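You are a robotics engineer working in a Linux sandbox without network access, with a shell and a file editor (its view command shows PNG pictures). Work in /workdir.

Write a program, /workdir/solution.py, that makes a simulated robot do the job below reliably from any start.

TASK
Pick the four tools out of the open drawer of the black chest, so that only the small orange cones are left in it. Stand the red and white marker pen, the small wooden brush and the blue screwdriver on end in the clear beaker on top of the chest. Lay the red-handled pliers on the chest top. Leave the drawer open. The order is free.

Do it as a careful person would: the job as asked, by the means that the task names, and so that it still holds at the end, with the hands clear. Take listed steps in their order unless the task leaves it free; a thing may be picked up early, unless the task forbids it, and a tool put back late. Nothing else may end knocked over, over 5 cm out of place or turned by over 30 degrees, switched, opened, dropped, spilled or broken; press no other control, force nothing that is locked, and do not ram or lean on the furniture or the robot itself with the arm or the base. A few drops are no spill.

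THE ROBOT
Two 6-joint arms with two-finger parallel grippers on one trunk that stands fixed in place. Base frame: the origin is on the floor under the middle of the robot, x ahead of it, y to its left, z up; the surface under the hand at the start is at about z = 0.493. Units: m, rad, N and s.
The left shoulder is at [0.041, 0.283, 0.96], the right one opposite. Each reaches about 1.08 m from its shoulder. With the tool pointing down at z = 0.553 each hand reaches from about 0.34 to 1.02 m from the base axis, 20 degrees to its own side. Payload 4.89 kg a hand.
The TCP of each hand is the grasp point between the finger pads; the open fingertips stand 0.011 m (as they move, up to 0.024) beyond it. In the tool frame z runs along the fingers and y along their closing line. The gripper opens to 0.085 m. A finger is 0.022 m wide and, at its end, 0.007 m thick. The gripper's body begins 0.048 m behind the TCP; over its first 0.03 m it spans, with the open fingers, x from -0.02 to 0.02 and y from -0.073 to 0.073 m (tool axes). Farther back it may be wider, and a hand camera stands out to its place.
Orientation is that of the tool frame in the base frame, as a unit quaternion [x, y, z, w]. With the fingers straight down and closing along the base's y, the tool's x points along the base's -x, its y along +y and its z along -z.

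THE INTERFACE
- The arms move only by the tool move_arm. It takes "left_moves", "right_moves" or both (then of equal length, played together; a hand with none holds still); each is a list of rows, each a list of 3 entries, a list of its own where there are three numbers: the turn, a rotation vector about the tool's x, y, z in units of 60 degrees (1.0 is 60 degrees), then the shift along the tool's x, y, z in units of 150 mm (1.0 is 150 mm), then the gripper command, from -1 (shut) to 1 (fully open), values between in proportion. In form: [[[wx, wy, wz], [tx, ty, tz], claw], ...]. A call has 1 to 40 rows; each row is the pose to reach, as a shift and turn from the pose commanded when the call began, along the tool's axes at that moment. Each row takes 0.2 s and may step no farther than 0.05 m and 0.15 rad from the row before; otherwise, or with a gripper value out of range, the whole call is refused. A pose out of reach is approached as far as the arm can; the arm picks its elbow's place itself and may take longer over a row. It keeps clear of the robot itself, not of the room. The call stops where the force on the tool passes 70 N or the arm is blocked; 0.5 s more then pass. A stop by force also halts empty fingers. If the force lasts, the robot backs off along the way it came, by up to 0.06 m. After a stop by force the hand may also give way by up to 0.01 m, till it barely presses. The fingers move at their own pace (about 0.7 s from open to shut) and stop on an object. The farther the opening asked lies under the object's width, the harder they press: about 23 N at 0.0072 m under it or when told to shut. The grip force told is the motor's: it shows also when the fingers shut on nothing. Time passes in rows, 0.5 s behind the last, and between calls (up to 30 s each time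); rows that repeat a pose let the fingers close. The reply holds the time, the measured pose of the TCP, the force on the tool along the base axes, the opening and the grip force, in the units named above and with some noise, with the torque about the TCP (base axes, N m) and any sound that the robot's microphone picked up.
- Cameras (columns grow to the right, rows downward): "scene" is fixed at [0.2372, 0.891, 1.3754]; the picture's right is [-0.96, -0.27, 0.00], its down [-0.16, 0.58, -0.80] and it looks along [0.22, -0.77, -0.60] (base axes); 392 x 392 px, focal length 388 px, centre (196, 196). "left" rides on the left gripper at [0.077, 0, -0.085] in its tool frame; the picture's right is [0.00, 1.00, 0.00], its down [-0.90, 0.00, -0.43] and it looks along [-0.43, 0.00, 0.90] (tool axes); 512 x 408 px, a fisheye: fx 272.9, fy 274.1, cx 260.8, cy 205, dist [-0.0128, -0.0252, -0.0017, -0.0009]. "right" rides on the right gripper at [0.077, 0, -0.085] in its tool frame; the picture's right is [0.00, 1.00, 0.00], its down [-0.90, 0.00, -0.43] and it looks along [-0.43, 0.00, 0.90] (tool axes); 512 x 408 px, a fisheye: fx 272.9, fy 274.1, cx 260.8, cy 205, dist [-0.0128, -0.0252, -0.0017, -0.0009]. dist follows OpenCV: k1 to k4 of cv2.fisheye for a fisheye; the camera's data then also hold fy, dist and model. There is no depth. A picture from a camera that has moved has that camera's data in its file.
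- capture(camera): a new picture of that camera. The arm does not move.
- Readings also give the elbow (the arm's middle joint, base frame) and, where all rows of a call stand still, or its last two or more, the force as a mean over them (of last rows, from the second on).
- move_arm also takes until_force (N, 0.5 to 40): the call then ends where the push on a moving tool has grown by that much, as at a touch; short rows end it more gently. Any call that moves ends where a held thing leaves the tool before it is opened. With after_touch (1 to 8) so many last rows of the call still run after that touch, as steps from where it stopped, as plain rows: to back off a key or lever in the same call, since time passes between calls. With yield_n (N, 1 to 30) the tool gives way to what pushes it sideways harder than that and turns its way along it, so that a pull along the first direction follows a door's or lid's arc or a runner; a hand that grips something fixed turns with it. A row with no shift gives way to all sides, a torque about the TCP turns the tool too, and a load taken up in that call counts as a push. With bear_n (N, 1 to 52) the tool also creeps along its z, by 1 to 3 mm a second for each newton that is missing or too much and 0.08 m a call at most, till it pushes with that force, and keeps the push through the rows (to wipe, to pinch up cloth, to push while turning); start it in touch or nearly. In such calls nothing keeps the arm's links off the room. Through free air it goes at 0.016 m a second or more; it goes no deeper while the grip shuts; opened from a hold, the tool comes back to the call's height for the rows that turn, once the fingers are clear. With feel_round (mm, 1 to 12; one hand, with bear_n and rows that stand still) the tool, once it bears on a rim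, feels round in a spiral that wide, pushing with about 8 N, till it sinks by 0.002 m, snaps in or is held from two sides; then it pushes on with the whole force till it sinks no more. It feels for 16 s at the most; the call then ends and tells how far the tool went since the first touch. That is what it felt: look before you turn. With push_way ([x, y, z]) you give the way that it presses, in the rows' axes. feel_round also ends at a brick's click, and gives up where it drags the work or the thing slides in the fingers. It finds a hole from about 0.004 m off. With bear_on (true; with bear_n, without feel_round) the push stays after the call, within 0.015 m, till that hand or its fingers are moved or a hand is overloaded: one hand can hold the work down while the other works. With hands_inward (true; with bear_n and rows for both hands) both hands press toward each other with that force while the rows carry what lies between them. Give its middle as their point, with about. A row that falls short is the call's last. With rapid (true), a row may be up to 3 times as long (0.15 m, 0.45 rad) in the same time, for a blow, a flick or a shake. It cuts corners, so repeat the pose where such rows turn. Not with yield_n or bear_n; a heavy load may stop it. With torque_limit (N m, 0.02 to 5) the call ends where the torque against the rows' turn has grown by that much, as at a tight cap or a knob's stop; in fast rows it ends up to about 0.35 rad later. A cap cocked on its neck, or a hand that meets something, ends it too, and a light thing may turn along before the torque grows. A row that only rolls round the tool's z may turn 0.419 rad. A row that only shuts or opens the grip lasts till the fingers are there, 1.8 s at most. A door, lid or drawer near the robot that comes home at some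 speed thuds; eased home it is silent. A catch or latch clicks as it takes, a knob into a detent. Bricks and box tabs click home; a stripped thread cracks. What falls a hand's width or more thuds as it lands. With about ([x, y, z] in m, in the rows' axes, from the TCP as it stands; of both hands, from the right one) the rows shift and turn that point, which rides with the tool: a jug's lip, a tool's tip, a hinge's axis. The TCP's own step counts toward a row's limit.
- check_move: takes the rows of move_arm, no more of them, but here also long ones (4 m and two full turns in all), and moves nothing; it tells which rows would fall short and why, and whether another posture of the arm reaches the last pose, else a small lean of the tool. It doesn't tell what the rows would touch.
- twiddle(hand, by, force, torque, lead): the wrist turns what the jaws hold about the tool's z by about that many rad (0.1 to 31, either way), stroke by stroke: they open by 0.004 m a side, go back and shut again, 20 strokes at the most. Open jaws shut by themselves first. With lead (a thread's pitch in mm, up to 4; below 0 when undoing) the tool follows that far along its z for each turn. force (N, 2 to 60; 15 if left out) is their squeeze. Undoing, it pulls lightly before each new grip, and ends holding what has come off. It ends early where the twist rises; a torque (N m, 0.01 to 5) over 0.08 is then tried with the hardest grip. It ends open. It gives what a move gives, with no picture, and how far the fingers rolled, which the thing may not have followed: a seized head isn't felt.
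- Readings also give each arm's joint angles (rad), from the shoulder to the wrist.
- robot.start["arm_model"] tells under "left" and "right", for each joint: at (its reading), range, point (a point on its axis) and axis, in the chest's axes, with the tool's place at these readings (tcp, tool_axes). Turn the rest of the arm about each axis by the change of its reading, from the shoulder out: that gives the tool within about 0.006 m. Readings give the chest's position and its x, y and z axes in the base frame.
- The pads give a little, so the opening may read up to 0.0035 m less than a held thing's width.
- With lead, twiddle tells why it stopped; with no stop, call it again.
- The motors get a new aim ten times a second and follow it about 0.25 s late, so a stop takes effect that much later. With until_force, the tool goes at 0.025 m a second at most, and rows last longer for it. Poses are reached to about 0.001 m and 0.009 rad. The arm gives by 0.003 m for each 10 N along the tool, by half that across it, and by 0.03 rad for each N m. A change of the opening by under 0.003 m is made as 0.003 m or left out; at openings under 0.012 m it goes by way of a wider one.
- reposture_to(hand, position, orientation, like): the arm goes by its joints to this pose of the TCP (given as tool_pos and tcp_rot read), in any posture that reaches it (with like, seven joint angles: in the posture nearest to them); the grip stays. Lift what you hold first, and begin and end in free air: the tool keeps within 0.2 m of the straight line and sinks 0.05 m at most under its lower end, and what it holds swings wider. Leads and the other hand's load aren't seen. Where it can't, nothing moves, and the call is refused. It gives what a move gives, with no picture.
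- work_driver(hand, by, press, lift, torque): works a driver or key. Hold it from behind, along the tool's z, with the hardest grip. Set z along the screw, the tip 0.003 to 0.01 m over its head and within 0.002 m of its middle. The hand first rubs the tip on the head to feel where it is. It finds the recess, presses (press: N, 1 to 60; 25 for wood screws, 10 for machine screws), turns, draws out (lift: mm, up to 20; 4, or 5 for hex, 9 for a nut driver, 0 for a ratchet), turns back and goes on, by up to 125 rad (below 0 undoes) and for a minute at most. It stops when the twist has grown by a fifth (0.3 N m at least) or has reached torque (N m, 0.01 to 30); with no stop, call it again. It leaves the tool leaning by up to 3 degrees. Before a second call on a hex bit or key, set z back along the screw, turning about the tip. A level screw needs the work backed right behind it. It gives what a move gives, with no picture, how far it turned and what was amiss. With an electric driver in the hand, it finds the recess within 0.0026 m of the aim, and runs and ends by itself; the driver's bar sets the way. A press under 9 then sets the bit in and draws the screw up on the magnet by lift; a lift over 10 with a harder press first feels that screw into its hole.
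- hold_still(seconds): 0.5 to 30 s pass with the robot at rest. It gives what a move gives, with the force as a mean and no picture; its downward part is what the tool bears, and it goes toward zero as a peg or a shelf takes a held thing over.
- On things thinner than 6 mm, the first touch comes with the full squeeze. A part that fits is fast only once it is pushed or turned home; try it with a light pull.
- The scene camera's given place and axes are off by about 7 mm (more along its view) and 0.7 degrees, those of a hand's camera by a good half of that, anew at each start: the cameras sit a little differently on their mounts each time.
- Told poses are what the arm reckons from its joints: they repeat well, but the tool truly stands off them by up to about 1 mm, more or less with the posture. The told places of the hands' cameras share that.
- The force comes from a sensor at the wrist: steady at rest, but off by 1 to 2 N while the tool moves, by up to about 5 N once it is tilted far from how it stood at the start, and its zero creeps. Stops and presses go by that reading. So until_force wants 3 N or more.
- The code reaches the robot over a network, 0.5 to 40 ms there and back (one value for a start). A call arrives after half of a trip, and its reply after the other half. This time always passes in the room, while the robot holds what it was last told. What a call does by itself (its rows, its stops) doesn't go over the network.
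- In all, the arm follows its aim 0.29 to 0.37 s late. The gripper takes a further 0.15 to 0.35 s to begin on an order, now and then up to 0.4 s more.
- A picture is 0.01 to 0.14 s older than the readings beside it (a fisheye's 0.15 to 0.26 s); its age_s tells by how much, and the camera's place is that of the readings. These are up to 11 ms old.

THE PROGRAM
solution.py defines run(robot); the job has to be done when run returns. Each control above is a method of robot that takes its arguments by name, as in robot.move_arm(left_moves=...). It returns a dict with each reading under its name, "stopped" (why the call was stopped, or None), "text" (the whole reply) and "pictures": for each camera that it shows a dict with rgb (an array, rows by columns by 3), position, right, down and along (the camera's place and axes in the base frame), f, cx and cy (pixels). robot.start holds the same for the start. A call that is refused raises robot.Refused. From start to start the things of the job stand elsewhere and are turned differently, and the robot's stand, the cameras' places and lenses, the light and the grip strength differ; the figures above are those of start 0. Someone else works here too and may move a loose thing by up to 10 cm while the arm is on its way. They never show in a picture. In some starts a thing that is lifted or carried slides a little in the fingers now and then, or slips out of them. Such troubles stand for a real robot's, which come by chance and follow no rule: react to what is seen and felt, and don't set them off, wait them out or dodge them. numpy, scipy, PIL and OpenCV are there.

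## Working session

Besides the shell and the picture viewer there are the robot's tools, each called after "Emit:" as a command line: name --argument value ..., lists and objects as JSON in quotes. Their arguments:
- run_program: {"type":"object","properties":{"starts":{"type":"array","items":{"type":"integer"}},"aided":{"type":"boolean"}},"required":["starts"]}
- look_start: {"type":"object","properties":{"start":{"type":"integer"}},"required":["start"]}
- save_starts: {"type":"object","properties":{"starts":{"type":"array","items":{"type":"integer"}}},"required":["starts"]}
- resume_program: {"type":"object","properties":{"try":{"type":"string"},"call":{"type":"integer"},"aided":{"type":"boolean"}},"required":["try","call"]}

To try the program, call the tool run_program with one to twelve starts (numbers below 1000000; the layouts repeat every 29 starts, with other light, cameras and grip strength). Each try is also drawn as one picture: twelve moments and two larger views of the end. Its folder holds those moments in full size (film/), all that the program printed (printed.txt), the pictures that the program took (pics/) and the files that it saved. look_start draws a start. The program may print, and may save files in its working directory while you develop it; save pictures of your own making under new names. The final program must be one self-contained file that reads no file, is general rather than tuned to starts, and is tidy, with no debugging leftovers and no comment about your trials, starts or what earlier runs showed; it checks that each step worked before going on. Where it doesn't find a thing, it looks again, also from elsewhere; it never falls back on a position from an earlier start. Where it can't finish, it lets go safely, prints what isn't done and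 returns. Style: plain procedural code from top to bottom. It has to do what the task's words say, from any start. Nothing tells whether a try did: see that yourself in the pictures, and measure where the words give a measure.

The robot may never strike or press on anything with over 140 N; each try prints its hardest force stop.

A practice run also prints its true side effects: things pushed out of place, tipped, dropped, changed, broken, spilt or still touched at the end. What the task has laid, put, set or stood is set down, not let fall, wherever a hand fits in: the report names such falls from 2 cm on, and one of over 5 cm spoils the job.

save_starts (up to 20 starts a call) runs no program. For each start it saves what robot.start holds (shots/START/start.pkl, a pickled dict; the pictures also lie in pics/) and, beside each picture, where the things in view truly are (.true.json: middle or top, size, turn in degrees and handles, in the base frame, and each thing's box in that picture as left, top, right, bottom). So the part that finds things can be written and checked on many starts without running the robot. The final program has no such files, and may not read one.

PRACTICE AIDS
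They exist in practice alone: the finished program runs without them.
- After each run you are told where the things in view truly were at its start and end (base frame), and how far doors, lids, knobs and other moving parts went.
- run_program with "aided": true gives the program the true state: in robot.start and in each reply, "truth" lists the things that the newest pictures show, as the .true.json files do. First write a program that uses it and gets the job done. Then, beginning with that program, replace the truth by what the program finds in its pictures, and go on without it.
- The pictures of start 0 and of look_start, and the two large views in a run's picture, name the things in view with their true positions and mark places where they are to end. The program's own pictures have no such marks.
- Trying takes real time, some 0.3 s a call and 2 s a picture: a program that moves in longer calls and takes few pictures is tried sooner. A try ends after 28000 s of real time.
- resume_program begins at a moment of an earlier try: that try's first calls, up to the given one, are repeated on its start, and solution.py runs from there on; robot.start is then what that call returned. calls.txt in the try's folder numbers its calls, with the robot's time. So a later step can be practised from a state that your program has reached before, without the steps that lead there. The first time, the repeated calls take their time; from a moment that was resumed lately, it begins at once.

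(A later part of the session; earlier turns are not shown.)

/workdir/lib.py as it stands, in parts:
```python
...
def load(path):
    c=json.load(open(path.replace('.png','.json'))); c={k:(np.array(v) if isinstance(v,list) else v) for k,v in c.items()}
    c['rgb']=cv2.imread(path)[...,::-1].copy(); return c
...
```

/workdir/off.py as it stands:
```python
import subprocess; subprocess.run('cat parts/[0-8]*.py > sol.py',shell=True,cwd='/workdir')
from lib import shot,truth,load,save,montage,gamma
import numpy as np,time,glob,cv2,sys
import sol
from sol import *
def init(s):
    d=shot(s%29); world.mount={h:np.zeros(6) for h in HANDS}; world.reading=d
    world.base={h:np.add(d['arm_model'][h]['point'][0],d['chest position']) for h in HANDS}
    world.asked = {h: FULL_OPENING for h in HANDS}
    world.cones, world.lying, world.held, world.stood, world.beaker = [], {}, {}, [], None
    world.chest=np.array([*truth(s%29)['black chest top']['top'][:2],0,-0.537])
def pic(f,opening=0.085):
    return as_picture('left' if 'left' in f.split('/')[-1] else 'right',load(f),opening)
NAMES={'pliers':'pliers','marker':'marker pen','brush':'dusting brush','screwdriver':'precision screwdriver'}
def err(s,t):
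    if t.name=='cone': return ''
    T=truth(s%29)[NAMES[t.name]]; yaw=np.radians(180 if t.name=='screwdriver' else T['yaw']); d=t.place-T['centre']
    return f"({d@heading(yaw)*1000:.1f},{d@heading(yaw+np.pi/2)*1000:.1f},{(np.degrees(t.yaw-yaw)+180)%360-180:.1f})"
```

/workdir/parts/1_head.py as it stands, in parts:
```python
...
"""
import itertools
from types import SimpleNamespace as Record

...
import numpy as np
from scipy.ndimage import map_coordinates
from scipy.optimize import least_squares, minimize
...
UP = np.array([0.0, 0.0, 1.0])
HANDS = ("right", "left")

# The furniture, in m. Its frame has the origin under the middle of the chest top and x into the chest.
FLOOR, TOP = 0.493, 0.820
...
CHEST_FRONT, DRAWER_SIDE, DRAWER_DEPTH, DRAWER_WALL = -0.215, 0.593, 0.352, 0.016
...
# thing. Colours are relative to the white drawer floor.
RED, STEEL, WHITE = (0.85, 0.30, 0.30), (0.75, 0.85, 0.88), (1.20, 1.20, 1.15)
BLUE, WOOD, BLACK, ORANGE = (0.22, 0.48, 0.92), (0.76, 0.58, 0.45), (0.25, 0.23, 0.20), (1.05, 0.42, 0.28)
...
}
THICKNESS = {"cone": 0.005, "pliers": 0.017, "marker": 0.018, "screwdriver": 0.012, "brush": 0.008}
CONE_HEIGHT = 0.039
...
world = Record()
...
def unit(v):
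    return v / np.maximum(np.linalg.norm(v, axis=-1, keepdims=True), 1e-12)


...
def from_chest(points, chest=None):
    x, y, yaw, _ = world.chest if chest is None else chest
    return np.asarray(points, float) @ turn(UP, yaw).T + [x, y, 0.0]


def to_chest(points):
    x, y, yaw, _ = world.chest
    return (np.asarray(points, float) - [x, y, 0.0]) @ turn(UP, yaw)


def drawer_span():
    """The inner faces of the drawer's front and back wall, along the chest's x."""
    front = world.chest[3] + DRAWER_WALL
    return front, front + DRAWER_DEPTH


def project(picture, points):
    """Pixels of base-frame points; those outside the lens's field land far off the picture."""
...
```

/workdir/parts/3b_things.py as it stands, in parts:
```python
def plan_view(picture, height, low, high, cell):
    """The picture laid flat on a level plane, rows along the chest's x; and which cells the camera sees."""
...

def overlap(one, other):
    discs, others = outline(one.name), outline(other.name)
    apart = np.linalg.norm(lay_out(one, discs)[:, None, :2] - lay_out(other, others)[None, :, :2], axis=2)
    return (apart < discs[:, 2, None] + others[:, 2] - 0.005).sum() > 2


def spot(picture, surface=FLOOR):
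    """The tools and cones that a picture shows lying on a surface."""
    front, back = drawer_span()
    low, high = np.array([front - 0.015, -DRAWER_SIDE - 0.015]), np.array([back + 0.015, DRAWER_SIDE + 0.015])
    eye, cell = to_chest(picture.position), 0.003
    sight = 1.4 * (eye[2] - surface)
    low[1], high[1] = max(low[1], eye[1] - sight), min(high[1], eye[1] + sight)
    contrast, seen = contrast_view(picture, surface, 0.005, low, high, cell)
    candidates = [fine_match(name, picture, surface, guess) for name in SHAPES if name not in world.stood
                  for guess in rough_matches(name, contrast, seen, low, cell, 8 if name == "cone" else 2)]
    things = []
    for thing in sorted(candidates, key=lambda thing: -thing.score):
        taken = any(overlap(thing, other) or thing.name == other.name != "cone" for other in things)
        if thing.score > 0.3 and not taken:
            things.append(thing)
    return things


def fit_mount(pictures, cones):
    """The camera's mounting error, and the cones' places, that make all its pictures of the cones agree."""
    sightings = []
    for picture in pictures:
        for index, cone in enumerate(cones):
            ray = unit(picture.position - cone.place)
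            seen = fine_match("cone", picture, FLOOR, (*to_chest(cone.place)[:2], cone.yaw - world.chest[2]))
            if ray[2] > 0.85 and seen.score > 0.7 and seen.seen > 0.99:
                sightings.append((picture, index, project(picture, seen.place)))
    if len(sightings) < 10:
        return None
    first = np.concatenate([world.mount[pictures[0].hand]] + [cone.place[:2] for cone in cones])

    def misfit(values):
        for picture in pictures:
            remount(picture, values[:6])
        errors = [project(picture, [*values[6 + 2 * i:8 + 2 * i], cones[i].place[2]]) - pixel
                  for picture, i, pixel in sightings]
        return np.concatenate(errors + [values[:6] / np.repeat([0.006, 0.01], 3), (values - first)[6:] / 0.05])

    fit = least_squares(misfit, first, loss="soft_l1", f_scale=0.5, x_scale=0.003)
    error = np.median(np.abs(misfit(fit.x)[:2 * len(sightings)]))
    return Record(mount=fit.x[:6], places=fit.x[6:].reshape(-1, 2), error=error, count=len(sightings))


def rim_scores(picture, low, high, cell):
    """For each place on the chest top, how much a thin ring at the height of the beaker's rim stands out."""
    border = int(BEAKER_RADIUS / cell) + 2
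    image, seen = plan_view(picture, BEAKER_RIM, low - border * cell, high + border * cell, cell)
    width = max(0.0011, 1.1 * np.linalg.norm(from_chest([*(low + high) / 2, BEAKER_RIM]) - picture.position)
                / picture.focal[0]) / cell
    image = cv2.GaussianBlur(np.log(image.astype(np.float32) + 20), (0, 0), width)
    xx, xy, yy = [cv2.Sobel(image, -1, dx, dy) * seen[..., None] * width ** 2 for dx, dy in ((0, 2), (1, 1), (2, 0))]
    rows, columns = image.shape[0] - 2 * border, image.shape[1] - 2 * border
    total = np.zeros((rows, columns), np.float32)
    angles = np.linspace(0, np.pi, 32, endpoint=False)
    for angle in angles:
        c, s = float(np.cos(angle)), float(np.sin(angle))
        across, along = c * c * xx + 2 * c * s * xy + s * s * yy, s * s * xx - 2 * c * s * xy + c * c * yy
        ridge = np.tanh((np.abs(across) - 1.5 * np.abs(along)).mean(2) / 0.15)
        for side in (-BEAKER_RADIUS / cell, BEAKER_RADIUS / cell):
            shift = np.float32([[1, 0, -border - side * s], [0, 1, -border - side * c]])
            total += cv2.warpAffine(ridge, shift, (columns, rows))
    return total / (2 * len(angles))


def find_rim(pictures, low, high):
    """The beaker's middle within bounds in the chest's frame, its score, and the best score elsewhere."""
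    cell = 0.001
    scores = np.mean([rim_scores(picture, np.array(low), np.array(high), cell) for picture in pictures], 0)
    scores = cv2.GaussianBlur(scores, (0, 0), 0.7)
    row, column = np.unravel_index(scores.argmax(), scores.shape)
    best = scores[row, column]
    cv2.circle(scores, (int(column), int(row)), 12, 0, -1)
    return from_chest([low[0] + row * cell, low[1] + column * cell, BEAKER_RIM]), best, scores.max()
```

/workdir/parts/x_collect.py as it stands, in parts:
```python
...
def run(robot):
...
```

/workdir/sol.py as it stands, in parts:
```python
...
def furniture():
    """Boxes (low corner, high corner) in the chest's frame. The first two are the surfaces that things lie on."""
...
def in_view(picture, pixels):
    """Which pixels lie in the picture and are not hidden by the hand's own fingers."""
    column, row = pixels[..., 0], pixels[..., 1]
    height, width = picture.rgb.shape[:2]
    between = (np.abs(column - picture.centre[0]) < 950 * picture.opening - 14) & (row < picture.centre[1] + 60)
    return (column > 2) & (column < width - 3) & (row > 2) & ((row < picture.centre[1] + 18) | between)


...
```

View /workdir/v/a.png

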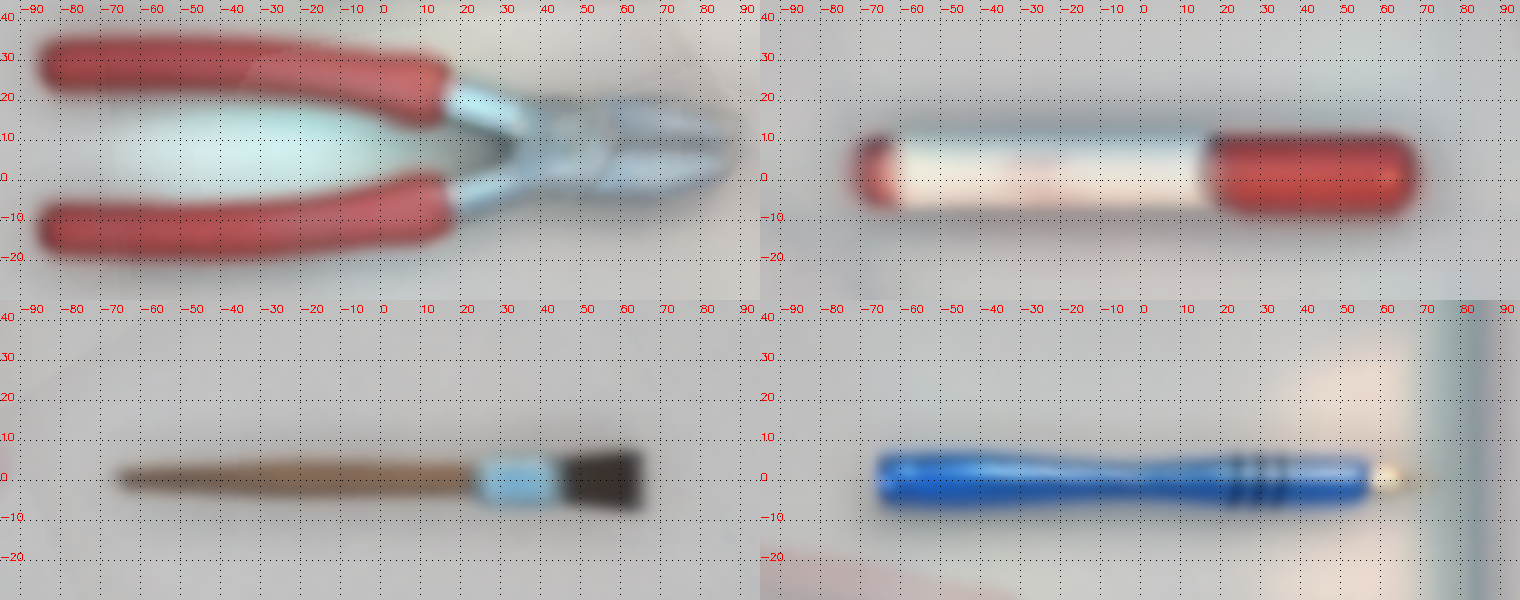

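```bash
cd /workdir; python3 - <<'E'
import re
s=open('parts/1_head.py').read()
a=s.index('RED, STEEL'); b=s.index('THICKNESS = ')
s=s[:a]+'''RED, STEEL, WHITE = (0.88, 0.34, 0.34), (0.75, 0.88, 0.98), (1.22, 1.18, 1.10)
BLUE, WOOD, BLACK, ORANGE = (0.22, 0.52, 0.92), (0.68, 0.54, 0.44), (0.28, 0.25, 0.23), (1.05, 0.42, 0.28)
PLIERS_HALF = [(-85, 20.5, 12, -45, 20, 13, RED), (-45, 20, 13, -10, 17.5, 13, RED),
               (-10, 17.5, 13, 17, 14, 14, RED), (17, 13, 9, 33, 7, 9, STEEL)]
SHAPES = {
    "cone": [(-14, 0, 28, 14, 0, 28, ORANGE), (-6, 0, 12, 6, 0, 12, (1.0, 0.58, 0.46))],
    "pliers": PLIERS_HALF + [(a, -b, c, d, -e, f, g) for a, b, c, d, e, f, g in PLIERS_HALF]
    + [(33, 0, 24, 66, 0, 24, STEEL), (66, 0, 24, 86, 0, 9, STEEL)],
    "marker": [(-69, 0, 16, -61, 0, 16, RED), (-61, 0, 16, 17, 0, 16, WHITE), (17, 0, 18.5, 68, 0, 18.5, RED)],
    "screwdriver": [(-69, 0, 12, -45, 0, 12.5, BLUE), (-45, 0, 12.5, -4, 0, 8.5, BLUE), (-4, 0, 8.5, 18, 0, 12, BLUE),
                    (18, 0, 12, 32, 0, 12, (0.25, 0.42, 0.68)), (32, 0, 12, 53, 0, 11, (0.38, 0.58, 0.92)),
                    (53, 0, 7, 60, 0, 5, (1.2, 1.1, 1.0)), (60, 0, 2, 69, 0, 2, (0.8, 0.75, 0.7))],
    "brush": [(-65, 0, 3.5, -20, 0, 8, WOOD), (-20, 0, 8, 24, 0, 7, WOOD), (24, 0, 10, 44, 0, 12, (0.65, 0.8, 0.9)),
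              (44, 0, 12, 65, 0, 14, BLACK)],
}
'''+s[b:]
s=s.replace("import itertools\n","import functools\nimport itertools\n")
open('parts/1_head.py','w').write(s)
s=open('parts/3b_things.py').read()
a=s.index('def overlap'); 
new='''def plan_view(picture, height, low, high):
    """The picture laid flat on a level plane at 1 mm a cell, rows along the chest's x; and which cells it sees."""
    local = np.stack(np.meshgrid(np.arange(low[0], high[0], CELL), np.arange(low[1], high[1], CELL), height,
                                 indexing="ij"), -1)[:, :, 0]
    pixels = project(picture, from_chest(local)).astype(np.float32)
    image = cv2.remap(picture.rgb, pixels[..., 0], pixels[..., 1], cv2.INTER_LINEAR, borderMode=cv2.BORDER_REPLICATE)
    eye = to_chest(picture.position)
    rays = local[::4, ::4] - eye + 1e-9
    hidden = np.zeros(rays.shape[:2], bool)
    for corner, far_corner in furniture()[2:]:
        a, b = (corner - eye) / rays, (far_corner - eye) / rays
        enters, leaves = np.minimum(a, b).max(-1), np.maximum(a, b).min(-1)
        hidden |= (enters < leaves) & (leaves > 0) & (enters < 1 - 0.03 / (eye[2] - height))
    hidden = hidden.repeat(4, 0).repeat(4, 1)[:len(image), :image.shape[1]]
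    return image, in_view(picture, pixels) & ~hidden


def contrast_view(picture, surface):
    """A plan view of a surface: three layers of its difference from the bare surface, and one of what is seen."""
    front, back = drawer_span()
    eye, height = to_chest(picture.position), surface + 0.005
    sight = 1.4 * (eye[2] - surface)
    low = np.array([front - 0.03, max(-DRAWER_SIDE - 0.03, eye[1] - sight)])
    high = np.array([back + 0.03, min(DRAWER_SIDE + 0.03, eye[1] + sight)])
    image, seen = plan_view(picture, height, low, high)
    bare = cv2.medianBlur(image, 75).astype(np.float32)
    contrast = np.clip((image - bare) / (bare + 4), -1, 0.3)
    layers = np.dstack([contrast, np.ones_like(seen)]) * seen[..., None]
    return Record(layers=layers.astype(np.float32), low=low, eye=eye, height=height, surface=surface)


@functools.lru_cache(maxsize=None)
def pattern_of(name, yaw, step):
    """A thing's contrast and its shadow's on a grid of step mm, and which cells are on it or just around it."""
    half = (24 if name == "cone" else 93) // step
    x, y = np.mgrid[-half:half + 1, -half:half + 1] * step
    u, v = x * np.cos(yaw) + y * np.sin(yaw), y * np.cos(yaw) - x * np.sin(yaw)
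    distances = []
    for u0, v0, w0, u1, v1, w1, _ in SHAPES[name]:
        share = np.clip((u - u0) / (u1 - u0), 0, 1)
        aside = np.abs(v - v0 - share * (v1 - v0)) - (w0 + share * (w1 - w0)) / 2
        distances.append(np.maximum(aside, np.maximum(u0 - u, u - u1)))
    outside = np.maximum(np.min(distances, 0), 0)
    contrast = np.dstack([-9 * THICKNESS[name] * np.exp(-outside / 6) * (outside < 6)] * 3)
    for strip, distance in zip(SHAPES[name], distances):
        contrast += np.clip(0.5 - distance / 2, 0, 1)[..., None] * (np.array(strip[6]) - 1 - contrast)
    return contrast.astype(np.float32), outside < 6, u, v


def rough_matches(name, view, count):
    """The best few (row, column, yaw) at which a thing's pattern fits a contrast view."""
    step = 3
    layers = cv2.GaussianBlur(view.layers, (0, 0), 1.0)[::step, ::step]
    half = len(pattern_of(name, 0.0, step)[0]) // 2
    layers = cv2.copyMakeBorder(layers, half, half, half, half, cv2.BORDER_CONSTANT)
    contrast = np.ascontiguousarray(layers[..., :3])
    power = np.dstack([(contrast ** 2).sum(2), layers[..., 3]])
    yaws = np.radians(np.arange(0, 90, 22.5) if name == "cone" else np.arange(0, 360, 6))
    scores = []
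    for yaw in yaws:
        pattern, around, _, _ = pattern_of(name, yaw, step)
        own = (pattern ** 2).sum(2)
        both = cv2.matchTemplate(power, np.dstack([around, 0.6 * own]).astype(np.float32), cv2.TM_CCORR)
        scores.append(2 * cv2.matchTemplate(contrast, pattern, cv2.TM_CCORR) / (both + 0.4 * own.sum()))
    best, which = np.max(scores, 0), np.argmax(scores, 0)
    matches = []
    while len(matches) < count and best.max() > 0.35:
        row, column = np.unravel_index(best.argmax(), best.shape)
        matches.append((row * step, column * step, yaws[which[row, column]]))
        cv2.circle(best, (int(column), int(row)), 30 // step, 0, -1)
    return matches


def fine_match(name, view, guess):
    """Fit a thing's pattern closely, either way round; the score is 1 for a perfect likeness."""
    pattern, around, u, v = pattern_of(name, 0.0, 1)
    u, v, pattern = u[around][None], v[around][None], pattern[around]
    own = (pattern ** 2).sum(1)

    def likeness(pose):
        row, column, yaw = pose[0], pose[1], pose[2] / 50
        there = cv2.remap(view.layers, np.float32(column + u * np.sin(yaw) + v * np.cos(yaw)),
                          np.float32(row + u * np.cos(yaw) - v * np.sin(yaw)), cv2.INTER_LINEAR)[0]
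        visible = own @ there[:, 3]
        score = 2 * (there[:, :3] * pattern).sum() / ((there[:, :3] ** 2).sum() + 0.9 * visible + 0.1 * own.sum())
        return score, visible / own.sum()

    row, column, yaw = guess
    firsts = [(row, column, yaw * 50)]
    if name in ("screwdriver", "marker"):
        coloured_middle = -8 if name == "screwdriver" else 42
        firsts.append((row + 2 * coloured_middle * np.cos(yaw), column + 2 * coloured_middle * np.sin(yaw),
                       (yaw + np.pi) * 50))
    fits = [minimize(lambda pose: -likeness(pose)[0], first, method="Nelder-Mead",
                     options=dict(initial_simplex=np.vstack([first, first + 2 * np.eye(3)]), xatol=0.05))
            for first in firsts]
    pose = min(fits, key=lambda fit: fit.fun).x
    ray = np.array([*(view.low + pose[:2] * CELL), view.height]) - view.eye
    place = from_chest(view.eye + ray * (view.surface + THICKNESS[name] / 2 - view.eye[2]) / ray[2])
    score, share = likeness(pose)
    return Record(name=name, place=place, yaw=pose[2] / 50 + world.chest[2], surface=view.surface, score=score,
                  seen=share, steepness=-unit(ray)[2], margin=abs(fits[0].fun-fits[-1].fun))


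'''
s=new+s[a:]
a=s.index('    front, back = drawer_span()\n    low, high = np.array([front - 0.015'); b=s.index('    things = []')
s=s[:a]+'''    view = contrast_view(picture, surface)
    candidates = [fine_match(name, view, guess) for name in SHAPES if name not in world.stood
                  for guess in rough_matches(name, view, 8 if name == "cone" else 3)]
'''+s[b:]
s=s.replace('''        for index, cone in enumerate(cones):
            ray = unit(picture.position - cone.place)
            seen = fine_match("cone", picture, FLOOR, (*to_chest(cone.place)[:2], cone.yaw - world.chest[2]))
            if ray[2] > 0.85 and''','''        view = contrast_view(picture, FLOOR)
        for index, cone in enumerate(cones):
            seen = fine_match("cone", view, (*(to_chest(cone.place)[:2] - view.low) / CELL, cone.yaw - world.chest[2]))
            if seen.steepness > 0.85 and''')
s=s.replace("def rim_scores(picture, low, high, cell)","def rim_scores(picture, low, high)").replace("high + border * cell, cell)","high + border * cell)").replace("np.array(high), cell)","np.array(high))").replace("    cell = 0.001\n    scores","    scores")
a=s.index('def rim_scores'); s=s[:a]+re.sub(r'\bcell\b','CELL',s[a:])
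open('parts/3b_things.py','w').write(s)
s=open('parts/1_head.py').read()
s=s.replace('HANDS = ("right", "left")\n','HANDS = ("right", "left")\nCELL = 0.001\n')
open('parts/1_head.py','w').write(s)
E
cat > t4.py <<'E'
from off import *
import pickle
M=pickle.load(open('mounts.pkl','rb'))
for s in [0,3,6,8,16,24]:
    init(s); world.mount=M[s]; fs=[f for f in sorted(glob.glob(f'runs/005_start{s}/pics/*.png')) if '000_' not in f]
    P=[pic(f) for f in fs]
    for i in (3,8,5,7):
        t0=time.time(); th=spot(P[i])
        print(s,i,' '.join(f'{t.name[:4]}:{t.score:.2f}/{t.margin:.2f}/{t.seen:.1f}{err(s,t)}' for t in th if t.name!='cone'),'cones',[int(t.score*100) for t in th if t.name=='cone'],round(time.time()-t0,1))
E
python3 t4.py
```

```text
0 3 brus:0.92/0.00/1.0(2.4,-3.6,0.1) mark:0.91/0.08/1.0(-2.3,2.3,-0.2) scre:0.90/0.02/1.0(5.4,-1.7,-0.2) plie:0.88/0.00/1.0(0.0,6.3,0.0) cones [94, 93, 93, 92, 91, 91] 35.4
0 8 brus:0.96/0.00/1.0(1.0,-0.4,0.5) mark:0.86/0.04/1.0(1.5,2.3,0.5) scre:0.83/0.02/0.7(1.4,-7.0,0.1) plie:0.80/0.00/1.0(-1.3,13.5,1.8) cones [84, 83, 81, 81, 80, 80] 23.0
0 5 plie:0.91/0.00/0.9(-0.0,5.6,-0.1) mark:0.90/0.08/1.0(-2.9,2.5,0.0) scre:0.88/0.01/1.0(5.2,-3.1,0.2) brus:0.88/0.00/1.0(1.8,-4.0,0.3) cones [94, 93, 93, 93, 90, 88] 12.5
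0 7 mark:0.86/0.02/1.0(-6.2,2.6,-0.3) scre:0.82/0.00/1.0(4.2,-4.9,-2.0) brus:0.81/0.00/0.4(-180.5,-232.5,88.3) cones [95, 93, 90, 90, 88, 86] 10.8
3 3 brus:0.95/0.00/1.0(1.4,-0.6,-0.3) mark:0.92/0.01/1.0(1.9,0.4,-0.3) scre:0.91/0.02/1.0(5.1,-0.3,-0.6) plie:0.84/0.00/1.0(-0.4,6.8,-1.6) cones [93, 93, 93, 93, 90, 90] 22.2
3 8 brus:0.95/0.00/1.0(-1.2,1.3,-0.3) mark:0.83/0.09/0.8(91.0,2.0,-176.7) plie:0.83/0.00/1.0(1.4,3.4,-3.2) cones [84, 83, 82, 81, 80, 75] 23.2
3 5 brus:0.93/0.00/1.0(1.4,-0.7,-0.6) scre:0.92/0.02/1.0(4.5,-0.1,0.1) mark:0.88/0.03/0.5(88.2,1.1,-179.0) plie:0.83/0.00/1.0(-0.7,6.8,-1.0) cones [94, 94, 93, 93, 90, 88] 14.4
3 7 mark:0.86/0.18/0.8(-161.6,309.8,-2.2) scre:0.86/0.02/1.0(2.4,-2.3,-2.2) brus:0.76/0.00/1.0(-340.3,98.4,-82.8) cones [94, 94, 91, 89, 88, 85, 79] 10.9
6 3 brus:0.96/0.00/1.0(1.1,-0.7,-0.2) mark:0.90/0.09/1.0(-0.8,1.9,-1.3) scre:0.90/0.02/1.0(2.4,-0.8,-0.0) plie:0.87/0.00/1.0(-0.3,8.5,0.6) cones [94, 94, 93, 93, 91, 91] 24.7
6 8 brus:0.95/0.00/1.0(0.6,0.7,-0.2) plie:0.87/0.00/1.0(-4.1,7.2,0.2) mark:0.82/0.03/1.0(-1.4,-0.3,2.0) cones [85, 85, 83, 82, 81, 80] 22.5
6 5 scre:0.90/0.02/1.0(2.5,-0.6,0.7) mark:0.87/0.08/0.9(0.9,3.6,-3.7) brus:0.73/0.00/1.0(-398.0,188.4,-84.8) cones [95, 94, 94, 93, 91, 88] 12.4
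6 7 mark:0.86/0.03/0.9(1.4,4.8,-2.9) scre:0.82/0.01/1.0(1.3,-3.1,-1.3) cones [95, 93, 91, 89, 89, 85] 10.9
8 3 brus:0.93/0.00/1.0(0.3,-0.2,-0.5) plie:0.92/0.00/1.0(-1.0,7.9,-0.4) scre:0.90/0.02/1.0(4.2,-1.7,-0.1) mark:0.86/0.05/1.0(-2.4,1.2,-0.4) cones [94, 94, 93, 93, 91, 91] 27.2
8 8 brus:0.94/0.00/1.0(0.6,-0.4,-0.3) mark:0.85/0.03/1.0(3.6,-0.1,-0.8) plie:0.84/0.00/1.0(0.7,7.7,0.0) scre:0.66/0.02/1.0(87.4,-330.7,90.6) cones [85, 84, 83, 83, 82, 81] 23.0
8 5 mark:0.90/0.13/0.6(0.7,1.9,1.0) scre:0.89/0.02/1.0(4.2,-3.1,-0.1) plie:0.87/0.00/1.0(-0.8,7.7,-0.2) brus:0.79/0.00/0.9(-0.1,1.2,179.0) cones [95, 94, 93, 93, 90, 87] 13.9
8 7 scre:0.83/0.01/1.0(3.3,-5.1,-2.0) brus:0.81/0.00/0.5(-275.6,136.8,74.0) cones [95, 93, 90, 90, 88, 85, 82] 11.1
16 3 brus:0.97/0.00/1.0(-0.5,-0.0,-0.2) mark:0.92/0.08/1.0(-3.7,1.1,-0.3) scre:0.90/0.02/1.0(4.2,-0.7,-0.1) plie:0.88/0.00/1.0(-0.8,8.1,-0.3) cones [95, 95, 94, 94, 93, 92] 23.7
16 8 brus:0.96/0.00/1.0(1.4,-1.0,-0.1) plie:0.87/0.00/0.7(-72.2,13.9,178.3) mark:0.79/0.02/1.0(1.0,-0.5,1.5) scre:0.78/0.03/0.7(4.4,-6.3,-0.4) cones [84, 83, 82, 81, 80, 78] 22.4
16 5 brus:0.93/0.00/1.0(0.2,0.0,0.1) scre:0.88/0.02/1.0(3.3,-2.2,0.1) mark:0.85/0.05/0.9(-2.7,1.7,-1.6) cones [95, 94, 94, 94, 91, 88] 12.5
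16 7 mark:0.87/0.07/0.8(-6.4,2.9,-1.1) scre:0.80/0.00/1.0(2.3,-3.1,-1.2) cones [95, 95, 91, 89, 88, 86] 10.9
24 3 brus:0.94/0.00/1.0(-2.2,0.7,-0.2) mark:0.93/0.06/1.0(-1.0,3.2,-0.6) scre:0.90/0.02/1.0(4.3,-1.5,-0.7) plie:0.87/0.00/1.0(-2.2,8.3,-1.0) cones [94, 94, 94, 93, 92, 92] 22.3
24 8 brus:0.93/0.00/1.0(2.4,0.7,0.1) plie:0.87/0.00/0.8(5.0,10.8,-0.4) mark:0.80/0.06/1.0(-0.7,-1.6,2.1) cones [84, 83, 82, 82, 81, 79] 22.5
24 5 scre:0.90/0.01/1.0(4.3,-3.0,-0.0) brus:0.89/0.00/0.9(-2.3,1.6,-0.9) mark:0.86/0.04/0.9(-0.8,3.7,-1.7) cones [95, 94, 94, 94, 91, 88] 13.4
24 7 mark:0.90/0.06/0.9(-2.6,3.5,-0.7) scre:0.84/0.01/1.0(3.3,-4.4,-2.2) cones [95, 94, 91, 90, 90, 88] 11.0
```

```bash
cd /workdir; python3 - <<'E'
s=open('parts/3b_things.py').read()
s=s.replace("contrast = np.clip((image - bare) / (bare + 4), -1, 0.3)\n","contrast = np.clip((image - bare) / (bare + 4), -1, 0.4) @ COLOUR_AXES\n")
s=s.replace("return contrast.astype(np.float32), outside < 6, u, v","return (contrast @ COLOUR_AXES).astype(np.float32), outside < 6, u, v")
a=s.index('def rough_matches'); b=s.index('    best, which')
s=s[:a]+'''def rough_matches(name, view, count):
    """The best few (row, column, yaw) at which a thing's pattern fits a contrast view."""
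    step = 3
    layers = cv2.GaussianBlur(view.layers, (0, 0), 1.0)[::step, ::step]
    rows, columns = layers.shape[:2]
    half = len(pattern_of(name, 0.0, step)[0]) // 2
    size = [fft.next_fast_len(n + 2 * half, True) for n in (rows, columns)]
    spectra = fft.rfft2([*layers.transpose(2, 0, 1), (layers[..., :3] ** 2).sum(2)], size)
    yaws = np.radians(np.arange(0, 90, 22.5) if name == "cone" else np.arange(0, 360, 6))
    scores = []
    for yaw in yaws:
        pattern, around, _, _ = pattern_of(name, yaw, step)
        own = (pattern ** 2).sum(2)
        kernels = np.float32([*pattern.transpose(2, 0, 1), 0.6 * own, around])[:, ::-1, ::-1]
        products = spectra * fft.rfft2(kernels, size)
        sums = fft.irfft2([products[:3].sum(0), products[3:].sum(0)], size)[:, half:half + rows, half:half + columns]
        scores.append(2 * sums[0] / (sums[1] + 0.4 * own.sum()))
'''+s[b:]
s=s.replace("return score, visible / own.sum()","return score, there[:, 3].mean()")
s=s.replace("    for corner, far_corner in furniture()[2:]:\n","    for corner, far_corner in furniture()[2:]:\n")
open('parts/3b_things.py','w').write(s)
s=open('parts/1_head.py').read()
s=s.replace("from scipy.ndimage","from scipy import fft\nfrom scipy.ndimage")
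s=s.replace("THICKNESS = {","COLOUR_AXES = np.float32([[0.33, 1.4, 0.0], [0.33, -1.4, 1.2], [0.33, 0.0, -1.2]])\nTHICKNESS = {")
open('parts/1_head.py','w').write(s)
E
python3 t4.py; python3 - <<'E'
import cProfile,pstats,sys
sys.path.insert(0,'/workdir')
from off import *
init(0); p=pic(sorted(glob.glob('runs/005_start0/pics/*right.png'))[4]); spot(p)
cProfile.run('spot(p)','/tmp/p'); pstats.Stats('/tmp/p').sort_stats('tottime').print_stats(6)
E
```

```text
0 3 scre:0.91/0.03/1.0(5.4,-1.5,-0.6) brus:0.90/0.00/1.0(2.4,-3.6,0.2) plie:0.88/0.00/1.0(0.1,6.4,0.5) mark:0.87/0.02/1.0(-1.5,1.7,-0.4) cones [91, 90, 89, 87, 86, 84] 3.8
0 8 brus:0.94/0.00/1.0(1.1,-0.5,0.5) mark:0.82/0.02/1.0(1.9,1.8,0.5) scre:0.81/0.05/0.6(1.3,-6.7,-1.1) plie:0.80/0.00/1.0(0.1,9.9,-0.2) cones [73, 70, 68, 68, 66, 65] 3.7
0 5 plie:0.93/0.00/0.7(0.5,6.0,-0.1) scre:0.90/0.03/1.0(5.2,-1.7,-0.6) mark:0.88/0.02/1.0(-1.9,2.1,-0.2) brus:0.86/0.00/1.0(1.8,-3.9,0.3) cones [91, 90, 89, 88, 86, 79] 2.8
0 7 mark:0.85/0.02/0.9(85.9,-5.5,170.7) scre:0.83/0.01/1.0(4.2,-2.7,-3.0) brus:0.59/0.00/0.2(-181.3,-232.3,87.6) cones [93, 89, 89, 88, 83, 79] 2.1
3 3 brus:0.94/0.00/1.0(1.7,-0.6,-0.3) mark:0.93/0.01/0.5(89.3,-0.7,178.6) scre:0.90/0.03/1.0(4.9,-0.1,-0.7) plie:0.83/0.00/1.0(0.3,8.8,-0.7) cones [89, 89, 88, 88, 85, 83] 3.1
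3 8 brus:0.93/0.00/1.0(-1.1,1.3,-0.4) mark:0.83/0.08/0.5(90.6,3.1,-179.0) plie:0.71/0.00/1.0(1.6,6.8,-1.9) scre:0.66/0.01/1.0(-28.3,-345.7,173.5) cones [72, 70, 69, 66, 65] 3.7
3 5 scre:0.92/0.03/1.0(4.7,0.5,-0.6) mark:0.91/0.04/0.3(88.7,2.0,-177.8) brus:0.91/0.00/1.0(1.7,-0.8,-0.5) plie:0.81/0.00/1.0(-0.3,9.4,-0.2) cones [91, 90, 89, 88, 86, 79] 2.6
3 7 scre:0.85/0.02/0.9(2.7,-0.8,-3.1) mark:0.78/0.14/0.4(-166.1,310.1,0.7) brus:0.64/0.00/0.9(-336.4,68.8,99.3) cones [92, 89, 88, 85, 83, 77, 76] 2.2
6 3 brus:0.95/0.00/1.0(1.3,-0.7,-0.1) plie:0.91/0.00/1.0(0.2,8.2,0.6) scre:0.90/0.03/1.0(2.4,-0.7,-0.2) mark:0.90/0.05/1.0(-0.4,1.1,-0.5) cones [91, 91, 89, 88, 86, 83] 3.0
6 8 brus:0.94/0.00/1.0(0.7,0.7,-0.2) plie:0.88/0.00/1.0(1.3,6.6,-0.0) mark:0.77/0.02/1.0(-0.9,-0.6,0.8) scre:0.70/0.05/0.5(2.3,-5.6,0.4) cones [75, 74, 71, 70, 68, 65] 3.5
6 5 scre:0.92/0.03/1.0(2.6,0.0,-0.0) mark:0.90/0.05/0.8(1.1,3.0,-2.4) brus:0.63/0.00/0.5(103.7,291.9,-97.9) cones [92, 91, 90, 89, 86, 80] 2.3
6 7 mark:0.88/0.00/0.8(85.6,2.2,179.6) scre:0.83/0.02/0.9(1.2,-0.9,-2.9) brus:0.61/0.00/0.6(102.4,265.1,80.1) cones [92, 89, 88, 86, 83, 76] 1.7
8 3 plie:0.91/0.00/1.0(-1.1,7.7,-0.4) scre:0.91/0.03/1.0(4.1,-1.5,-0.5) brus:0.90/0.00/1.0(0.2,-0.2,-0.4) mark:0.86/0.01/1.0(-1.7,0.8,-0.2) cones [91, 90, 89, 88, 86, 84] 2.4
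8 8 brus:0.88/0.00/1.0(0.6,-0.1,-0.7) plie:0.87/0.00/1.0(2.3,8.2,0.1) mark:0.86/0.01/1.0(3.7,-0.5,-0.6) scre:0.72/0.07/0.4(5.2,0.5,0.6) cones [72, 71, 71, 70, 69, 67] 3.0
8 5 scre:0.91/0.03/1.0(4.1,-1.2,-0.2) mark:0.90/0.08/0.4(0.7,0.9,1.1) plie:0.90/0.00/1.0(-1.3,7.9,-0.2) brus:0.81/0.00/0.7(-0.6,0.7,-0.5) cones [92, 91, 89, 87, 86, 79] 2.3
8 7 scre:0.84/0.01/1.0(3.2,-3.1,-2.8) brus:0.79/0.00/0.2(-274.4,135.5,75.5) cones [93, 88, 88, 87, 83, 79, 78] 1.7
16 3 brus:0.96/0.00/1.0(-0.7,-0.1,-0.2) scre:0.91/0.03/1.0(3.4,-0.4,-0.4) plie:0.91/0.00/1.0(-1.4,7.9,-0.4) mark:0.89/0.03/1.0(-3.0,0.5,-0.2) cones [92, 92, 91, 90, 89, 86] 2.4
16 8 brus:0.95/0.00/1.0(1.4,-0.9,-0.1) plie:0.86/0.00/0.4(-86.9,12.9,179.0) scre:0.77/0.05/0.6(4.8,-6.0,-1.9) mark:0.73/0.01/1.0(86.2,-4.0,174.7) cones [75, 72, 71, 69, 64] 3.0
16 5 brus:0.91/0.00/0.9(0.0,0.0,0.1) scre:0.90/0.03/1.0(3.3,-0.1,-0.0) mark:0.88/0.04/0.9(-1.6,1.4,-0.8) cones [92, 92, 90, 90, 88, 81] 2.1
16 7 mark:0.89/0.06/0.7(-4.0,2.5,-1.0) scre:0.82/0.01/1.0(2.3,-0.7,-2.9) cones [93, 91, 88, 86, 84, 78] 1.7
24 3 brus:0.92/0.00/1.0(-2.1,0.8,-0.4) mark:0.90/0.02/1.0(-0.5,2.6,-0.5) scre:0.90/0.03/1.0(4.4,-1.4,-0.7) plie:0.89/0.00/1.0(-2.9,8.6,-1.1) cones [92, 90, 89, 89, 86, 85] 2.3
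24 8 brus:0.92/0.00/1.0(2.5,0.7,0.0) plie:0.84/0.00/0.4(-81.1,11.0,-179.6) mark:0.72/0.03/1.0(-0.2,-2.3,1.2) scre:0.69/0.05/0.5(5.5,-7.6,-2.4) cones [74, 70, 69, 68, 68, 64] 3.0
24 5 scre:0.91/0.03/1.0(4.4,-1.4,-0.7) brus:0.89/0.00/0.8(-2.3,1.5,-0.9) mark:0.88/0.02/0.9(0.0,3.3,-0.9) cones [92, 90, 89, 89, 87, 80] 2.4
24 7 mark:0.91/0.07/0.7(-0.2,3.1,-0.8) scre:0.84/0.01/1.0(3.4,-2.3,-3.1) cones [93, 90, 89, 88, 86, 79] 1.7
Sun Dec 27 10:32:43 2026    /tmp/p

         121080 function calls in 2.466 seconds

   Ordered by: internal time
   List reduced from 178 to 6 due to restriction <6>

   ncalls  tottime  percall  cumtime  percall filename:lineno(function)
      249    0.730    0.003    0.730    0.003 {built-in method scipy.fft._pocketfft.pypocketfft.r2c}
      244    0.352    0.001    0.352    0.001 {built-in method scipy.fft._pocketfft.pypocketfft.c2r}
     1723    0.245    0.000    0.456    0.000 /workdir/sol.py:571(likeness)
    10708    0.226    0.000    0.226    0.000 {method 'reduce' of 'numpy.ufunc' objects}
        5    0.154    0.031    1.604    0.321 /workdir/sol.py:539(rough_matches)
     1724    0.118    0.000    0.118    0.000 {remap}
```

```bash
cd /workdir; python3 - <<'E'
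s=open('parts/3b_things.py').read()
s=s.replace('''    return (contrast @ COLOUR_AXES).astype(np.float32), outside < 6, u, v''','''    weight = (outside < 6) * np.where((name == "marker") & (u > 14), 0.25, 1.0)
    return (contrast @ COLOUR_AXES).astype(np.float32), weight.astype(np.float32), u, v''')
s=s.replace('''and which cells are on it or just around it."""
''','''and the weight of each cell.

    The marker's cap counts for less, so that its pale barrel decides which way it lies."""
''')
s=s.replace('''        pattern, around, _, _ = pattern_of(name, yaw, step)
        own = (pattern ** 2).sum(2)
        kernels = np.float32([*pattern.transpose(2, 0, 1), 0.6 * own, around])''','''        pattern, weight, _, _ = pattern_of(name, yaw, step)
        own = (pattern ** 2).sum(2) * weight
        kernels = np.float32([*pattern.transpose(2, 0, 1) * weight, 0.6 * own, weight])''')
s=s.replace('''    pattern, around, u, v = pattern_of(name, 0.0, 1)
    u, v, pattern = u[around][None], v[around][None], pattern[around]
    own = (pattern ** 2).sum(1)
''','''    pattern, weight, u, v = pattern_of(name, 0.0, 1)
    u, v, pattern, weight = u[weight > 0][None], v[weight > 0][None], pattern[weight > 0], weight[weight > 0]
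    own = (pattern ** 2).sum(1) * weight
''')
s=s.replace('''        visible = own @ there[:, 3]
        score = 2 * (there[:, :3] * pattern).sum() / ((there[:, :3] ** 2).sum() + 0.9 * visible + 0.1 * own.sum())
        return score, there[:, 3].mean()''','''        contrast, seen = there[:, :3], there[:, 3]
        score = 2 * weight @ (contrast * pattern).sum(1) / (weight @ (contrast ** 2).sum(1) + own @ seen + 1e-3)
        return score * (0.7 + 0.3 * seen.mean()), seen.mean()''')
open('parts/3b_things.py','w').write(s)
E
python3 t4.py | cut -c1-230 | sed 's/cones.*//'
```

```text
0 3 scre:0.91/0.03/1.0(5.4,-1.5,-0.6) brus:0.90/0.00/1.0(2.4,-3.6,0.2) plie:0.88/0.00/1.0(0.1,6.4,0.5) mark:0.77/0.11/1.0(-2.9,1.7,-0.3) 
0 8 brus:0.94/0.00/1.0(1.1,-0.5,0.5) plie:0.80/0.00/1.0(0.1,9.9,-0.2) scre:0.74/0.02/0.6(0.4,-7.0,-1.5) mark:0.72/0.10/1.0(1.3,1.7,0.4) 
0 5 scre:0.90/0.03/1.0(5.2,-1.6,-0.7) brus:0.86/0.00/1.0(1.8,-3.9,0.3) plie:0.84/0.00/0.7(0.0,5.8,-0.3) mark:0.81/0.13/1.0(-3.8,2.0,-0.1) 
0 7 scre:0.82/0.01/1.0(4.1,-2.8,-3.1) brus:0.48/0.00/0.2(-181.7,-232.2,87.3) 
3 3 brus:0.94/0.00/1.0(1.7,-0.6,-0.3) scre:0.90/0.03/1.0(4.9,-0.1,-0.7) mark:0.88/0.10/1.0(1.1,0.9,-0.6) plie:0.83/0.00/1.0(0.3,8.8,-0.7) 
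3 8 brus:0.93/0.00/1.0(-1.1,1.3,-0.4) plie:0.71/0.00/1.0(1.6,6.8,-1.9) scre:0.66/0.01/1.0(-28.3,-345.7,173.5) 
3 5 scre:0.92/0.03/1.0(4.7,0.5,-0.6) brus:0.91/0.00/1.0(1.7,-0.8,-0.5) plie:0.81/0.00/1.0(-0.3,9.4,-0.2) 
3 7 scre:0.83/0.01/0.9(2.2,-0.8,-3.3) mark:0.65/0.19/0.4(-163.1,310.2,0.5) brus:0.63/0.00/1.0(-336.5,69.8,99.2) 
6 3 brus:0.95/0.00/1.0(1.3,-0.7,-0.1) plie:0.91/0.00/1.0(0.2,8.2,0.6) scre:0.90/0.03/1.0(2.4,-0.7,-0.2) mark:0.84/0.18/1.0(-1.3,1.3,-0.4) 
6 8 brus:0.94/0.00/1.0(0.7,0.7,-0.2) plie:0.88/0.00/1.0(1.3,6.6,-0.0) mark:0.68/0.11/1.0(-1.8,-1.0,0.2) scre:0.61/0.02/0.5(1.3,-6.2,-0.4) 
6 5 scre:0.92/0.03/1.0(2.6,0.0,-0.0) mark:0.78/0.13/0.8(1.3,3.2,-2.5) brus:0.62/0.00/1.0(-397.9,188.4,-84.5) 
6 7 scre:0.81/0.01/0.9(0.5,-0.9,-3.0) brus:0.58/0.00/0.6(102.1,263.9,80.0) 
8 3 plie:0.91/0.00/1.0(-1.1,7.7,-0.4) scre:0.91/0.03/1.0(4.1,-1.4,-0.5) brus:0.90/0.00/1.0(0.2,-0.3,-0.4) mark:0.76/0.08/1.0(-3.1,0.8,-0.1) 
8 8 brus:0.88/0.00/1.0(0.6,-0.1,-0.7) plie:0.87/0.00/1.0(2.3,8.2,0.1) mark:0.78/0.10/1.0(2.5,-0.4,-0.4) scre:0.62/0.04/0.4(5.2,0.4,0.5) 
8 5 scre:0.91/0.03/1.0(4.1,-1.2,-0.2) plie:0.90/0.00/1.0(-1.3,7.9,-0.2) brus:0.76/0.00/0.7(-1.3,0.7,-0.4) 
8 7 scre:0.83/0.01/1.0(3.1,-3.2,-2.9) brus:0.65/0.00/0.2(-274.4,135.5,75.5) 
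16 3 brus:0.96/0.00/1.0(-0.7,-0.1,-0.2) scre:0.91/0.03/1.0(3.5,-0.4,-0.4) plie:0.91/0.00/1.0(-1.4,7.9,-0.4) mark:0.80/0.07/1.0(-4.4,0.6,-0.3) 
16 8 brus:0.95/0.00/1.0(1.4,-0.9,-0.1) plie:0.83/0.00/0.9(-1.9,11.4,-0.7) scre:0.69/0.02/0.6(4.3,-5.9,-1.8) mark:0.65/0.00/1.0(0.9,-1.8,0.4) 
16 5 scre:0.90/0.03/1.0(3.3,-0.1,-0.0) brus:0.88/0.00/0.9(0.2,-0.0,0.1) mark:0.76/0.12/0.9(-1.9,1.6,-0.8) 
16 7 scre:0.81/0.00/1.0(2.2,-0.8,-3.0) 
24 3 brus:0.92/0.00/1.0(-2.1,0.8,-0.4) scre:0.90/0.03/1.0(4.4,-1.4,-0.7) plie:0.89/0.00/1.0(-2.9,8.6,-1.1) mark:0.83/0.06/1.0(-1.5,2.7,-0.5) 
24 8 brus:0.92/0.00/1.0(2.5,0.7,0.0) plie:0.80/0.00/0.8(-0.6,11.1,-0.6) mark:0.67/0.08/1.0(-0.8,-2.9,0.3) scre:0.65/0.02/1.0(8.5,-367.9,126.7) 
24 5 scre:0.91/0.03/1.0(4.4,-1.4,-0.7) brus:0.83/0.00/0.8(-2.1,1.5,-0.9) mark:0.76/0.03/0.9(-0.8,3.6,-0.9) 
24 7 scre:0.84/0.01/1.0(3.2,-2.4,-3.2) mark:0.80/0.06/0.7(-0.8,3.2,-0.7) 
```

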